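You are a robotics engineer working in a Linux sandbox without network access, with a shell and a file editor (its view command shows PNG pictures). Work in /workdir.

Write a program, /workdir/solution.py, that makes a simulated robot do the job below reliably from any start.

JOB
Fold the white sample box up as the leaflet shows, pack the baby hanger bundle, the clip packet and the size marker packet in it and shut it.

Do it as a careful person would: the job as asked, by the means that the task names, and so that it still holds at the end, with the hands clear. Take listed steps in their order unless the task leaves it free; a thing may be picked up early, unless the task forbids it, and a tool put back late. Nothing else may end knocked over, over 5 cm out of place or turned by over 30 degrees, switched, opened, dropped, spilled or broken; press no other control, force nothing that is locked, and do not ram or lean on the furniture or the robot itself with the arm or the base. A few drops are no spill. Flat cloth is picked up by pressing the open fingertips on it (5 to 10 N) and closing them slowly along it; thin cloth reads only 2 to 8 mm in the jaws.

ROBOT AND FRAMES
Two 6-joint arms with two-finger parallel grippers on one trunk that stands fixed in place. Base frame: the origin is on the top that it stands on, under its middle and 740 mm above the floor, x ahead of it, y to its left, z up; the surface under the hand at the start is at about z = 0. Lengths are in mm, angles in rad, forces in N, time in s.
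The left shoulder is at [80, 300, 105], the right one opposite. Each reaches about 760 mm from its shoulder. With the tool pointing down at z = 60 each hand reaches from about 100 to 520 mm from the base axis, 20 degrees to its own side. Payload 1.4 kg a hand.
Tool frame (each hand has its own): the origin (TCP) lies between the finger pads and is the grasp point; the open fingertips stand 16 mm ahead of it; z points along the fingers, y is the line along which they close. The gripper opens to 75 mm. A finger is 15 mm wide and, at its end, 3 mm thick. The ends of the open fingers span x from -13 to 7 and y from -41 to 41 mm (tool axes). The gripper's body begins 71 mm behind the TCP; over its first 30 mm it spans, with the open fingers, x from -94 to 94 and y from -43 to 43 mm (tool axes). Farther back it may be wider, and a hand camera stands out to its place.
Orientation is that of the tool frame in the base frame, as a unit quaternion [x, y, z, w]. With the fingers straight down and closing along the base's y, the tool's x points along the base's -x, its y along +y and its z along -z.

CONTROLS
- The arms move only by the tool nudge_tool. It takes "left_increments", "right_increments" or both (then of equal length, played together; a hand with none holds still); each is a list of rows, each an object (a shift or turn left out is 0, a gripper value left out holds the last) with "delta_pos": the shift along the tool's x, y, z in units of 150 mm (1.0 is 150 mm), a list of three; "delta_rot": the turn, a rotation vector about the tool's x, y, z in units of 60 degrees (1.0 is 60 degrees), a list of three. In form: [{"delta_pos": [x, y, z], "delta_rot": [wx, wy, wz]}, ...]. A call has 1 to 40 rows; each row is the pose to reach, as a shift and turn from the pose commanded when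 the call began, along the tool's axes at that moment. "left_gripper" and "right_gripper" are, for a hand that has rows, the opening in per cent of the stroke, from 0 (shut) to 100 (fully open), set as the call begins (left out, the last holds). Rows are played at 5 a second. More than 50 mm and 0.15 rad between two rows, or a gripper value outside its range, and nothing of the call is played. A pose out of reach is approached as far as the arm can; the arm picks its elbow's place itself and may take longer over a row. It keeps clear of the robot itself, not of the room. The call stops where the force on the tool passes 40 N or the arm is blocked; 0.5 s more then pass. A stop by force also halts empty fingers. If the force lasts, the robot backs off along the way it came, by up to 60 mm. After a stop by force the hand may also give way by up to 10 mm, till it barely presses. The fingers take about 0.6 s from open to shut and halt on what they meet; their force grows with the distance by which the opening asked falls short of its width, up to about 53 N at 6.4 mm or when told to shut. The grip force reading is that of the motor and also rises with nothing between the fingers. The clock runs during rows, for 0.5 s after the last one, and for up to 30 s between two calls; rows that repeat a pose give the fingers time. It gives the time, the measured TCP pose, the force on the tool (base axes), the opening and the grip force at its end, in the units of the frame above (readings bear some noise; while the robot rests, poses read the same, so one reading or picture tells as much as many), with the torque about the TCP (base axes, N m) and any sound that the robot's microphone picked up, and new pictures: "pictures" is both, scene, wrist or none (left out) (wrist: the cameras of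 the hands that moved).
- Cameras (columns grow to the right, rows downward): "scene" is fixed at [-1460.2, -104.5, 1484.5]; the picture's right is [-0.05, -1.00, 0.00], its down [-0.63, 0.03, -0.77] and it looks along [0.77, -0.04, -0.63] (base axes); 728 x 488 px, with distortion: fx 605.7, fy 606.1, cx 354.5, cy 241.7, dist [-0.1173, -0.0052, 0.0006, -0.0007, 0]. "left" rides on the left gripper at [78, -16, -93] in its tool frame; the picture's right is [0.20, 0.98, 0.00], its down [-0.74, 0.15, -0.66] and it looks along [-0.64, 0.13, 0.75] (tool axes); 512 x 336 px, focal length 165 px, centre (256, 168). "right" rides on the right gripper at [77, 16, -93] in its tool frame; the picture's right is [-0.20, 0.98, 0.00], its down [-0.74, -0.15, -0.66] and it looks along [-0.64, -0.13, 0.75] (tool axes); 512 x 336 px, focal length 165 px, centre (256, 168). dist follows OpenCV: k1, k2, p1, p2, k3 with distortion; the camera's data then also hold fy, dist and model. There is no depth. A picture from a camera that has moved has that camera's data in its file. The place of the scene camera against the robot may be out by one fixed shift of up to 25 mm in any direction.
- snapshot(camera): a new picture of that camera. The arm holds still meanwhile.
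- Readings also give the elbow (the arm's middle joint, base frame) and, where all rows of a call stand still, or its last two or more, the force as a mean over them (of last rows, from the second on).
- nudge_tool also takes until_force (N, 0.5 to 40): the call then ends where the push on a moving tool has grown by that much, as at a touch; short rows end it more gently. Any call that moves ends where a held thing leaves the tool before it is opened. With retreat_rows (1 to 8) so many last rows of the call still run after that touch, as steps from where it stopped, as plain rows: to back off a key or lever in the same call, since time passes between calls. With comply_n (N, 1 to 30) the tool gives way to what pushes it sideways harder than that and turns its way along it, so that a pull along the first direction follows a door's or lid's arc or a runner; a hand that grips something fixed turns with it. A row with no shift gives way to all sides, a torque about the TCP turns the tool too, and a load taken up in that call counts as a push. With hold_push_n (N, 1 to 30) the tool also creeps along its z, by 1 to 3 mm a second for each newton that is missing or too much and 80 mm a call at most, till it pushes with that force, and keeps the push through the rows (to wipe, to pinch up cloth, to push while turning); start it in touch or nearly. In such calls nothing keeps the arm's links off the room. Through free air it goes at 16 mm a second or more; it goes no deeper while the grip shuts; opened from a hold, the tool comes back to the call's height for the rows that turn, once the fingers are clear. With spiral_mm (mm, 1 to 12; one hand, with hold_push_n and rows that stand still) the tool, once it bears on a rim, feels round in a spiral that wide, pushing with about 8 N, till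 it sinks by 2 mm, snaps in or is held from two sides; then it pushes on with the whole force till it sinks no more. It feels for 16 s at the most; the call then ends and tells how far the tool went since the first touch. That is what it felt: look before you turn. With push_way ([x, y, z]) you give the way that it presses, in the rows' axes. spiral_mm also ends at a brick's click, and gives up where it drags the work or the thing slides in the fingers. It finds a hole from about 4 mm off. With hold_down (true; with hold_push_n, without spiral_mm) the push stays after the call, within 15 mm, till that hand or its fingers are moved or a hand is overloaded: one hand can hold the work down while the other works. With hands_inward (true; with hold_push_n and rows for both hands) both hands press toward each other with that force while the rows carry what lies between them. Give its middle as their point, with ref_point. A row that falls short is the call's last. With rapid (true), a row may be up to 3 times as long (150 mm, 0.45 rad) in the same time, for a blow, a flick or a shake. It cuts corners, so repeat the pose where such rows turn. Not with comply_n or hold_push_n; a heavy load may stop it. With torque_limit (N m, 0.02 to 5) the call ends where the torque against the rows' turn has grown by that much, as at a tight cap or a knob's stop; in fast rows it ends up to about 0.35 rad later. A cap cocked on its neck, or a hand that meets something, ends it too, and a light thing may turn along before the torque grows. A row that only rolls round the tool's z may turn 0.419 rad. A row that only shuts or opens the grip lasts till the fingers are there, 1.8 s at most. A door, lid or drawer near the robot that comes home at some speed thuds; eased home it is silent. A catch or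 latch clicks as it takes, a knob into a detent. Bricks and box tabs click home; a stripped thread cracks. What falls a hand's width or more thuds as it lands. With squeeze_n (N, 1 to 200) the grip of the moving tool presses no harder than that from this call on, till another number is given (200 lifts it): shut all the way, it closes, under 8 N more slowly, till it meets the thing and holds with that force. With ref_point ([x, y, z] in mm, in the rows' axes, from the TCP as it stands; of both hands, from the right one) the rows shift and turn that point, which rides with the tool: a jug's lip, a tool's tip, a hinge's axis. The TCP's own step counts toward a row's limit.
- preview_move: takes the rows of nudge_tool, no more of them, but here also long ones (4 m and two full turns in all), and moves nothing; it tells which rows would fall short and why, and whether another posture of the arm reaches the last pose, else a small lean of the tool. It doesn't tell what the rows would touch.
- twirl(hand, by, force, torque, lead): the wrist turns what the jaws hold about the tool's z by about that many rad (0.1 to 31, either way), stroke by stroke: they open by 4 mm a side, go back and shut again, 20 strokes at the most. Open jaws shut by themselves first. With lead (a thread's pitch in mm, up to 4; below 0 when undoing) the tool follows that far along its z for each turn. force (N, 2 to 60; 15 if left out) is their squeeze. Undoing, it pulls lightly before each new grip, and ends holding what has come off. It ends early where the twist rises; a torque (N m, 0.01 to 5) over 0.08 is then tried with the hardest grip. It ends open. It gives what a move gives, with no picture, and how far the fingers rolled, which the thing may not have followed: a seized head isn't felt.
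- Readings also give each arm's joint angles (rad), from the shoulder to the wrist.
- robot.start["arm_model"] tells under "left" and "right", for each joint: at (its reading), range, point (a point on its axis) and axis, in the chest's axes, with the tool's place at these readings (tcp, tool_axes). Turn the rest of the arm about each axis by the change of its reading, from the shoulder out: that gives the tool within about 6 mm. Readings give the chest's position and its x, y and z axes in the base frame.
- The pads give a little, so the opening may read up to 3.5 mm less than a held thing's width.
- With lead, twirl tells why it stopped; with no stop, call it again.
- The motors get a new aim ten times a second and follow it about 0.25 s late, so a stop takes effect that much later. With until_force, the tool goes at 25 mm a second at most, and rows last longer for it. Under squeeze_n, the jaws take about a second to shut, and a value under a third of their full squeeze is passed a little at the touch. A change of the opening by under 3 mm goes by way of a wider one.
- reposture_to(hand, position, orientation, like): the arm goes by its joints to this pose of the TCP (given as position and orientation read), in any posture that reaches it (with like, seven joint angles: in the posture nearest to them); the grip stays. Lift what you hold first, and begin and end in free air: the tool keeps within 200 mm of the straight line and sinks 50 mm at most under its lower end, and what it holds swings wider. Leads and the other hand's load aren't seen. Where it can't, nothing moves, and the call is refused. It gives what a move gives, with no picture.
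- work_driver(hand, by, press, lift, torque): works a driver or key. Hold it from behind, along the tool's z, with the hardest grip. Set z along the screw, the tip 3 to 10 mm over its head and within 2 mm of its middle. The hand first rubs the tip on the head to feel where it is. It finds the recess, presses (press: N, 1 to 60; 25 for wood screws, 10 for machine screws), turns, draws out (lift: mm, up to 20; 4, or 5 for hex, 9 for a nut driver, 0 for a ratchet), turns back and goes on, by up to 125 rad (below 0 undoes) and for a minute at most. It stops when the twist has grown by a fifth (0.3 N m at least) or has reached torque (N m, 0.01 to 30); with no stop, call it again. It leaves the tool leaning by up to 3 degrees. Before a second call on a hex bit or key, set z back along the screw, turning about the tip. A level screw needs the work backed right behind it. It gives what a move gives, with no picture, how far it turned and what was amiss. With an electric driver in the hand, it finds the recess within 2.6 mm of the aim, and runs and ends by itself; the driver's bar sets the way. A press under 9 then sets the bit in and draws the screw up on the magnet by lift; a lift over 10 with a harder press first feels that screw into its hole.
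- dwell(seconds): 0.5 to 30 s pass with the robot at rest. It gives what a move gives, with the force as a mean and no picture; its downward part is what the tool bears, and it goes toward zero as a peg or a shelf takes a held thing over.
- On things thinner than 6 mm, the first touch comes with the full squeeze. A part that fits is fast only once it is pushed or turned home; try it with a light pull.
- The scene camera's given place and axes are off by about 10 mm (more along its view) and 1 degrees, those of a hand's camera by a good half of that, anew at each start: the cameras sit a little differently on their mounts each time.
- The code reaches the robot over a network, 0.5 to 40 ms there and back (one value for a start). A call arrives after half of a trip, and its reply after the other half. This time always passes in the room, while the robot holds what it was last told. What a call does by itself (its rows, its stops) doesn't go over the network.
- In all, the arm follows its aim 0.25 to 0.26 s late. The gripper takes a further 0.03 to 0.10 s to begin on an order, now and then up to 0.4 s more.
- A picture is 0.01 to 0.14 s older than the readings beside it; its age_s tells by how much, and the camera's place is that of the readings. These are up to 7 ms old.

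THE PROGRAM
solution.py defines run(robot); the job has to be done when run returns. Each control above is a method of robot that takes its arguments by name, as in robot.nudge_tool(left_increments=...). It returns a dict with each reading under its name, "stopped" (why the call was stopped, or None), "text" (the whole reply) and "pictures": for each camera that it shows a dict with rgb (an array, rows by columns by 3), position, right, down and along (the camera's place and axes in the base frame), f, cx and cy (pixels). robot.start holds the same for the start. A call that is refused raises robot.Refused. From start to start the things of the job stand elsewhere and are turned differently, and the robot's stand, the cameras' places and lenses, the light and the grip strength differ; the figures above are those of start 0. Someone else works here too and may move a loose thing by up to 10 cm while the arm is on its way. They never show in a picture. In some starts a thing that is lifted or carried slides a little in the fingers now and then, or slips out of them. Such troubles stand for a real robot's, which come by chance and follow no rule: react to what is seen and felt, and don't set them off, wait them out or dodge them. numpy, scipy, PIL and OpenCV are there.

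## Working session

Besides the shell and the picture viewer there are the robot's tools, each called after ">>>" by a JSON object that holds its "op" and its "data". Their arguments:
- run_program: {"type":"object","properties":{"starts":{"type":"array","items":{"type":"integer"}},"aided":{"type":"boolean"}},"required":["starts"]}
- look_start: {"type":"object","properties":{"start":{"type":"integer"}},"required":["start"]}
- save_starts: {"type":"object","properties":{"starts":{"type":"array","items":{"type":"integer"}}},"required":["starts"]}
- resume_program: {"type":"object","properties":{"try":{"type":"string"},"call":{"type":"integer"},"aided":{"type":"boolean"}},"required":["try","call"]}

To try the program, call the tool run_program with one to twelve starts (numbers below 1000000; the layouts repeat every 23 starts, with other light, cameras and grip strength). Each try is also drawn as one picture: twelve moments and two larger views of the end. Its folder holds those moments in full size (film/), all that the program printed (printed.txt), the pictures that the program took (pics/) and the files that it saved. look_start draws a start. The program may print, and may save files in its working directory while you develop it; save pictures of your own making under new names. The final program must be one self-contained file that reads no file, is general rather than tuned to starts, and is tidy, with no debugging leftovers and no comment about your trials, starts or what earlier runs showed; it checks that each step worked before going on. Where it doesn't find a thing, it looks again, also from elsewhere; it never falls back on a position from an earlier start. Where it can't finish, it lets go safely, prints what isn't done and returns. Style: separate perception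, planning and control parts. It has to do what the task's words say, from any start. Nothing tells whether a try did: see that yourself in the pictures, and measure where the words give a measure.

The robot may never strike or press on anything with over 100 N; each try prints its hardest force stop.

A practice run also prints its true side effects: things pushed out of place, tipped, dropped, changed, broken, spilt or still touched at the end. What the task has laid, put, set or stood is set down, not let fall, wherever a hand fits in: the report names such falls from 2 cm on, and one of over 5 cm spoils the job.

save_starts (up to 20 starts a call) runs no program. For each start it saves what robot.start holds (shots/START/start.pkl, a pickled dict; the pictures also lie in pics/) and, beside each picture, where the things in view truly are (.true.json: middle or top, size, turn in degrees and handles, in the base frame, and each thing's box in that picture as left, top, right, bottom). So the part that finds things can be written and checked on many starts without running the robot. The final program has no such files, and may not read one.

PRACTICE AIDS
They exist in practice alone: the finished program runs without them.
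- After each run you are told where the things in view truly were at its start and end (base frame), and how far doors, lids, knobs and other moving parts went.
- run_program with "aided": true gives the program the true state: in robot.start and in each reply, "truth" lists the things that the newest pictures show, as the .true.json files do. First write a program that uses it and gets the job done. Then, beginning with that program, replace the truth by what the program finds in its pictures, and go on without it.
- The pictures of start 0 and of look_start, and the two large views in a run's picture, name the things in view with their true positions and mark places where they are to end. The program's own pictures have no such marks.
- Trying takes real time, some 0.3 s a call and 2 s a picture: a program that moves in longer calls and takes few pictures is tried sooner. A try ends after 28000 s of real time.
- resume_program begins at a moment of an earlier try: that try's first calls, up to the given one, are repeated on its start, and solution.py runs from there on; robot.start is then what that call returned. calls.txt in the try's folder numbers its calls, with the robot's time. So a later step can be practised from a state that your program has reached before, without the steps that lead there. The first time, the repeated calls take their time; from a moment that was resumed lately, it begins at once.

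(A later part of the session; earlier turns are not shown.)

```bash
cd /workdir; wc -l src/*; cat src/a_geometry.py
```

```text
   401 src/a_geometry.py
   489 src/b_perception.py
   664 src/c_planning.py
   163 src/d_control.py
   145 src/e_looking.py
   298 src/f_skills.py
   179 src/g_job.py
  2339 total
"""Fold the white sample box, pack three things in it and shut it.

Parts: geometry (poses, arm and box models), perception, planning, control and the job.
Lengths are in mm. Angles are in degrees, except for joint angles, which are in radians.
"""
import copy
import itertools
import re
from typing import NamedTuple

import cv2
import numpy as np
from scipy.linalg import block_diag
from scipy.sparse import csr_matrix
from scipy.sparse.csgraph import dijkstra
from scipy.spatial import KDTree
from scipy.spatial.distance import cdist
from scipy.spatial.transform import Rotation

# ======================================================================================
# Geometry: poses
# ======================================================================================

X, Y, Z = np.eye(3)


class Failure(Exception):
    """A step could not be done."""


def sind(angle):
    return np.sin(np.radians(angle))


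def cosd(angle):
    return np.cos(np.radians(angle))


def wrap(angle):
    return (angle + 180.0) % 360.0 - 180.0


def unit(v):
    return np.asarray(v, float) / np.linalg.norm(v, axis=-1, keepdims=True)


def pose(rotation=np.eye(3), position=(0, 0, 0)):
    T = np.eye(4)
    T[:3, :3], T[:3, 3] = rotation, position
    return T


def shift(x=0.0, y=0.0, z=0.0):
    return pose(position=(x, y, z))


def turn(axis, angle, at=(0, 0, 0)):
    """The turn by an angle about an axis through a point."""
    R = cv2.Rodrigues(unit(axis) * np.radians(angle))[0]
    return pose(R, np.asarray(at, float) - R @ at)


def flat_pose(x, y, yaw):
    return shift(x, y) @ turn(Z, yaw)


def yaw_of(T):
    return np.degrees(np.arctan2(T[1, 0], T[0, 0]))


def inverse(T):
    return pose(T[:3, :3].T, -T[:3, :3].T @ T[:3, 3])


def apply(T, points):
    return np.asarray(points, float) @ T[:3, :3].T + T[:3, 3]


def rotation_vector(R):
    return Rotation.from_matrix(R).as_rotvec()


def between(A, B, share):
    step = cv2.Rodrigues(rotation_vector(A[:3, :3].T @ B[:3, :3]) * share)[0]
    return pose(A[:3, :3] @ step, A[:3, 3] * (1 - share) + B[:3, 3] * share)


def small_motion(values):
    return pose(cv2.Rodrigues(np.radians(values[:3]))[0], values[3:6])


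def screws(axes, points):
    """Turns by one degree about axes through points, as rows: the turn and the motion of the origin."""
    return np.radians(np.concatenate([axes, np.cross(points, axes)], -1))


def frame_screws(T):
    """The six parts of a small motion of a frame, as such rows."""
    return np.vstack([screws(T[:3, :3].T, T[:3, 3]), np.c_[np.zeros((3, 3)), T[:3, :3].T]])


def gap(A, B):
    """Distance and angle between two poses."""
    cosine = (np.trace(A[:3, :3].T @ B[:3, :3]) - 1) / 2
    return np.linalg.norm(A[:3, 3] - B[:3, 3]), np.degrees(np.arccos(np.clip(cosine, -1, 1)))


# ======================================================================================
# Geometry: the arms
# ======================================================================================

HANDS = ('left', 'right')
ARM_BASE = {'left': np.array([60.0, 300.0, 105.0]), 'right': np.array([60.0, -300.0, 105.0])}
LINKS = np.array([[0, 0, 0], [20, 0, 0], [0, 0, 264], [-60, 0, 245], [0, 0, 74.3], [0, 0, 0]])
JOINT_AXES = np.array([Z, Y, Y, Y, -X, Z])
JOINT_CROSS = np.cross(np.eye(3), JOINT_AXES[:, None])
WRIST_TO_TCP = np.array([45.0, 0.0, 165.6])
JOINT_LOW = np.array([-2.58, -1.535, 0.45, -1.535, -1.535, -2.059])
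JOINT_HIGH = np.array([2.58, 2.059, 3.054, 1.535, 1.535, 2.059])
JOINT_STIFFNESS = np.array([80.0, 80.0, 80.0, 10.0, 10.0, 10.0])
MAX_GIVE = 98.0
STROKE = 75.0
FINGERTIP = np.array([-6.0, 0.0, 16.0])
DOWN = pose(np.diag([-1.0, 1.0, -1.0]))


def chain(hand, q):
    """The points and axes of the joints and the pose of the tool, for one or many postures."""
    angles = np.asarray(q)[..., None, None]
    steps = np.zeros(angles.shape[:-2] + (4, 4))
    steps[..., :3, :3] = np.eye(3) + np.sin(angles) * JOINT_CROSS + (1 - np.cos(angles)) * (JOINT_CROSS @ JOINT_CROSS)
    steps[..., :3, 3], steps[..., 3, 3] = LINKS, 1.0
    steps[..., 0, :3, 3] = ARM_BASE[hand]
    for k in range(1, 6):
        steps[..., k, :, :] = steps[..., k - 1, :, :] @ steps[..., k, :, :]
    axes = (steps[..., :3, :3] @ JOINT_AXES[..., None])[..., 0]
    return steps[..., :3, 3], axes, steps[..., 5, :, :] @ shift(*WRIST_TO_TCP)


def tool_pose(hand, q):
    return chain(hand, q)[2]


def joints_for(hand, poses):
    """Joint angles for a tool pose or an array of them; NaN where it is out of reach."""
    poses = np.asarray(poses)
    x_axis, z_axis = poses[..., :3, 0], poses[..., :3, 2]
    wrist = poses[..., :3, 3] - poses[..., :3, :3] @ WRIST_TO_TCP - ARM_BASE[hand]
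    swing = np.arctan2(wrist[..., 1], wrist[..., 0])
    c, s = np.cos(swing), np.sin(swing)
    sideways = np.arcsin(np.clip(c * z_axis[..., 1] - s * z_axis[..., 0], -1, 1))
    pitch = np.arctan2(c * z_axis[..., 0] + s * z_axis[..., 1], z_axis[..., 2])
    pitch = (pitch + np.pi / 4) % (2 * np.pi) - np.pi / 4
    unrolled = np.stack([c * np.cos(pitch), s * np.cos(pitch), -np.sin(pitch)], -1)
    roll = np.arctan2((x_axis * np.cross(z_axis, unrolled)).sum(-1), (x_axis * unrolled).sum(-1))
    upper, fore, last = LINKS[2, 2], np.linalg.norm(LINKS[3]), LINKS[4, 2]
    out = np.hypot(wrist[..., 0], wrist[..., 1]) - LINKS[1, 0] - last * np.sin(pitch)
    up = wrist[..., 2] - last * np.cos(pitch)
    cosine = (out ** 2 + up ** 2 - upper ** 2 - fore ** 2) / (2 * upper * fore)
    bend = np.where(np.abs(cosine) <= 1, np.arccos(np.clip(cosine, -1, 1)), np.nan)
    shoulder = np.arctan2(out, up) - np.arctan2(fore * np.sin(bend), upper + fore * np.cos(bend))
    elbow = bend + np.arctan2(-LINKS[3, 0], LINKS[3, 2])
    return np.stack([swing, shoulder, elbow, pitch - shoulder - elbow, sideways, roll], -1)


def joint_margin(q):
    """Degrees left to the nearest joint limit."""
    return np.nan_to_num(np.degrees(np.minimum(q - JOINT_LOW, JOINT_HIGH - q).min(-1)), nan=-90.0)


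def compliance(hand, q, point):
    """How far a point of the tool gives way to a force, in mm a newton."""
    points, axes, tool = chain(hand, q)
    levers = np.cross(axes, apply(tool, point) - points)
    return levers.T @ (levers / JOINT_STIFFNESS[:, None]) / 1000.0


def joint_give(hand, q, force, point):
    """How far the soft joints must be overdriven for a force at a point of the tool; for one or many postures."""
    points, axes, tool = chain(hand, q)
    where = (tool[..., :3, :3] @ np.asarray(point)[..., None])[..., 0] + tool[..., :3, 3]
    moments = np.cross((where[..., None, :] - points) / 1000.0, np.asarray(force)[..., None, :])
    give = (moments * axes).sum(-1) / JOINT_STIFFNESS
    lead = np.linalg.norm(tool_pose(hand, q + give)[..., :3, 3] - tool[..., :3, 3], axis=-1, keepdims=True)
    return give * np.minimum(1.0, MAX_GIVE / np.maximum(lead, 1.0))


# A hand's errors are 18 numbers: the offsets of its joints (degrees), then a small motion of its camera on the mount
# and one of the arm's base.
USUAL_ERRORS = np.r_[np.zeros(12), 0.0, -0.65, 0.0, np.zeros(3)]
ERROR_SPREAD = np.array([0.8, 0.4, 0.4, 2.2, 2.2, 2.2, 0.5, 0.5, 0.5, 4, 4, 7, 0.25, 0.25, 0.01, 7, 7, 2])
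WRIST_SAG = 0.011 * np.array([0, 0, 0, 1, 1, 0])


def joint_errors(hand, q, errors):
    """How far the joints stand beyond their readings: by their offsets, and as the wrist sags under the hand."""
    points, axes, _ = chain(hand, q)
    levers = (np.cross(Z, points[..., 5:, :] + 43 * axes[..., 5:, :] - points) * axes).sum(-1)
    return np.radians(errors[:6] + WRIST_SAG * levers)


def base_error(hand, errors):
    return shift(*ARM_BASE[hand]) @ small_motion(errors[12:]) @ shift(*-ARM_BASE[hand])


def other_hand(hand):
    return HANDS[hand == 'left']


# ======================================================================================
# Geometry: the box
# ======================================================================================
# Box frame: origin under the middle of the floor, x to its right, y toward the lid.
# Crease frame of a panel: x along its crease, y into the panel, z out of its inner face.

CARD = 3.0


class Slab:
    """A convex plate: an outline in the x-y plane and a thickness about that plane."""

    def __init__(self, outline, thickness):
        self.outline = np.c_[np.array(outline, float)[:, :2], np.zeros(len(outline))]
        self.sides = np.roll(self.outline, -1, 0) - self.outline
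        outward = unit(np.cross(self.sides, Z))
        self.outward = outward * np.sign(((self.outline - self.outline.mean(0)) * outward).sum(1))[:, None]
        self.normals = np.vstack([self.outward, Z, -Z])
        self.limits = np.r_[(self.outline * self.outward).sum(1), thickness / 2, thickness / 2]
        self.low, self.high = self.outline.min(0) - Z * thickness / 2, self.outline.max(0) + Z * thickness / 2

    def holds(self, frame, points):
        return (apply(inverse(frame), points) @ self.normals.T <= self.limits).all(-1)

    def distance(self, frame, points):
        """The distance of points from the slab's bounding block."""
        local = (points - frame[:3, 3]) @ frame[:3, :3]
        return beyond(np.maximum(self.low - local, local - self.high))

    def depth(self, frame, eye, rays):
        """How far each ray goes till it meets the slab."""
        normals = self.normals @ frame[:3, :3].T
        slopes = rays @ normals.T
        reach = (self.limits - normals @ (eye - frame[:3, 3])) / np.where(slopes == 0, 1e-9, slopes)
        enter = np.where(slopes < 0, reach, 0).max(1)
        return np.where(enter < np.where(slopes >= 0, reach, np.inf).min(1), enter, np.inf)


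def beyond(outside):
    """Signed distance from a block, given how far outside a point is along each of its axes."""
    return np.linalg.norm(np.maximum(outside, 0), axis=-1) + np.minimum(outside.max(-1), 0)


class Panel(Slab):
    """A panel of the blank, given by its crease and its outline as the blank lies flat."""

    def __init__(self, parent, crease, outward, outline):
        outward = np.array([*outward, 0.0])
        self.parent = parent
        self.flat = pose(np.stack([np.cross(outward, Z), outward, Z], 1), (*crease, CARD / 2))
        super().__init__(apply(inverse(self.flat), np.c_[outline, np.zeros(len(outline))]), CARD)
        self.length = self.high[1]


def symmetric(right_half):
    return right_half + [(-x, y) for x, y in reversed(right_half)]


def make_panels():
    panels = {
        'floor': Panel(None, (0, 0), (0, 1), symmetric([(111.5, -91.5), (111.5, 91.5)])),
        'front wall': Panel('floor', (0, -91.5), (0, -1), symmetric([(111.8, -91.5), (111.8, -149.7)])),
        'wall top': Panel('front wall', (0, -149.7), (0, -1), symmetric([(109.2, -149.7), (109.2, -156.5)])),
        'inner wall': Panel('wall top', (0, -156.5), (0, -1), symmetric([(109.2, -156.5), (106.3, -212.8)])),
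        'back wall': Panel('floor', (0, 91.5), (0, 1), symmetric([(111.5, 91.5), (111.5, 149.6)])),
        'lid': Panel('back wall', (0, 149.6), (0, 1), symmetric([(107.3, 149.6), (107.3, 323.0)])),
        'tuck': Panel('lid', (0, 323.0), (0, 1), symmetric([(102.5, 323.0), (90.8, 373.1)])),
    }
    side = [(111.5, -88.2), (169.9, -88.2), (169.9, 88.2), (111.5, 88.2)]
    ear = [(114.3, 88.2), (168.0, 88.2), (168.0, 128.3), (158.0, 148.4), (114.3, 148.4)]
    wing = [(107.1, 155.9), (121.2, 159.5), (135.8, 173.5), (157.4, 211.2), (157.4, 297.1), (107.1, 317.0)]
    for name, s in (('left', -1), ('right', 1)):
        panels[f'{name} side'] = Panel('floor', (s * 111.5, 0), (s, 0), [(s * x, y) for x, y in side])
        panels[f'{name} lid wing'] = Panel('lid', (s * 107.1, 254.0), (s, 0), [(s * x, y) for x, y in wing])
        for end, e in (('front', -1), ('back', 1)):
            panels[f'{name} {end} ear'] = Panel(f'{name} side', (s * 141.0, e * 88.2), (0, e),
                                                [(s * x, e * y) for x, y in ear])
    return panels


PANELS = make_panels()
CREASES = [name for name in PANELS if name != 'floor']
STEPS = {name: inverse(PANELS[p.parent].flat) @ p.flat for name, p in PANELS.items() if p.parent}
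SIDES = ('left side', 'right side')
FRONT_EARS = ('left front ear', 'right front ear')
BACK_EARS = ('left back ear', 'right back ear')
WINGS = ('left lid wing', 'right lid wing')
FRONT = ('front wall', 'wall top', 'inner wall')


def hangs_on(name, crease):
    return name is not None and (name == crease or hangs_on(PANELS[name].parent, crease))


# For each crease, which panels turn with it.
TURNS_WITH = {crease: np.array([hangs_on(name, crease) for name in PANELS]) for crease in PANELS}


class Box:
    """Where the box lies and how far each crease is folded."""

    def __init__(self, place, angles=None):
        self.place = place
        self.angles = {name: 0.0 for name in CREASES} | dict(angles or {})

    def folded(self, angles):
        return Box(self.place, self.angles | angles)

    def moved(self, place):
        return Box(place, self.angles)

    def tipped(self, angle):
        """The box tipped up about the back wall, which stays flat on the table."""
        return Box(self.place @ turn(X, -angle, PANELS['back wall'].flat[:3, 3]), self.angles | {'back wall': angle})

    def closed_by(self, angle):
        """The box with its lid swung over by an angle; the back wall takes the first quarter turn."""
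        return self.folded({'back wall': min(angle, 90.0), 'lid': max(angle - 90.0, 0.0)})

    def crease(self, name):
        """The crease frame that a panel would have if it were not folded."""
        return self.panel(PANELS[name].parent) @ STEPS[name]

    def panel(self, name):
        if name == 'floor':
            return self.place @ PANELS[name].flat
        return self.crease(name) @ turn(X, self.angles[name])

    def frames(self):
        """The frames of all panels, in the order of PANELS."""
        frames = {'floor': self.panel('floor')}
        for name in CREASES:
            frames[name] = frames[PANELS[name].parent] @ STEPS[name] @ turn(X, self.angles[name])
        return np.array([frames[name] for name in PANELS])

    def shape(self):
        return list(zip(self.moved(np.eye(4)).frames(), PANELS.values()))


# ======================================================================================
# Geometry: the leaflet and the things to pack
# ======================================================================================
# A shape is a list of slabs, each with its frame.

LEAFLET_WIDTH, LEAFLET_DEPTH, LEAFLET_HEIGHT, LEAFLET_LEAN = 420.0, 193.0, 265.0, 21.0
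ITEM_HEIGHT = 17.0


def block(length, width, height, frame=np.eye(4)):
    return frame @ shift(z=height / 2), Slab(symmetric([(length / 2, -width / 2), (length / 2, width / 2)]), height)


def wire(points, width):
    """The shape of a bent wire that lies on the table."""
    points = np.array(points, float)
    return [block(np.linalg.norm(b - a) + width / 2, width, ITEM_HEIGHT,
                  flat_pose(*(a + b) / 2, np.degrees(np.arctan2(*(b - a)[::-1]))))
            for a, b in zip(points, points[1:])]


def placed_shape(place, shape):
    return [(place @ frame, slab) for frame, slab in shape]


def outline_points(shape, spacing=12.0):
    """Points all along the edges of a shape."""
    return np.vstack([apply(frame, np.linspace(start, start + side, int(np.linalg.norm(side) / spacing) + 2))
                      for frame, slab in shape for start, side in zip(slab.outline, slab.sides)])


def make_leaflet():
    slope = LEAFLET_HEIGHT / cosd(LEAFLET_LEAN)
    face = shift(y=-LEAFLET_DEPTH / 2) @ turn(X, 90 - LEAFLET_LEAN) @ shift(y=slope / 2)
    return [block(LEAFLET_WIDTH, slope, 1.0, face), block(LEAFLET_WIDTH, LEAFLET_DEPTH, 1.0)]


class Item(NamedTuple):
    """A thing to pack. The jaws close along its y, on a part of the given width whose middle is at grip_y."""
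    shape: list
    width: float
    grip_y: float
    solid: bool


LEAFLET = make_leaflet()
HANGER_FRAME = [(0, -5), (80, 23), (87, 32), (82, 41.5), (-82, 41.5), (-87, 32), (-80, 23), (0, -5)]
HANGER_HOOK = [(0, -5), (2, -16), (12, -23), (12, -35), (2, -42), (-9, -38), (-13, -29)]
ITEMS = {
    'baby hanger bundle': Item(wire(HANGER_FRAME, 6.0) + wire(HANGER_HOOK, 6.0), 6.0, 41.5, False),
    'clip packet': Item([block(85.0, 45.0, ITEM_HEIGHT)], 45.0, 0.0, True),
    'size marker packet': Item([block(70.0, 40.0, ITEM_HEIGHT)], 40.0, 0.0, True),
}
```

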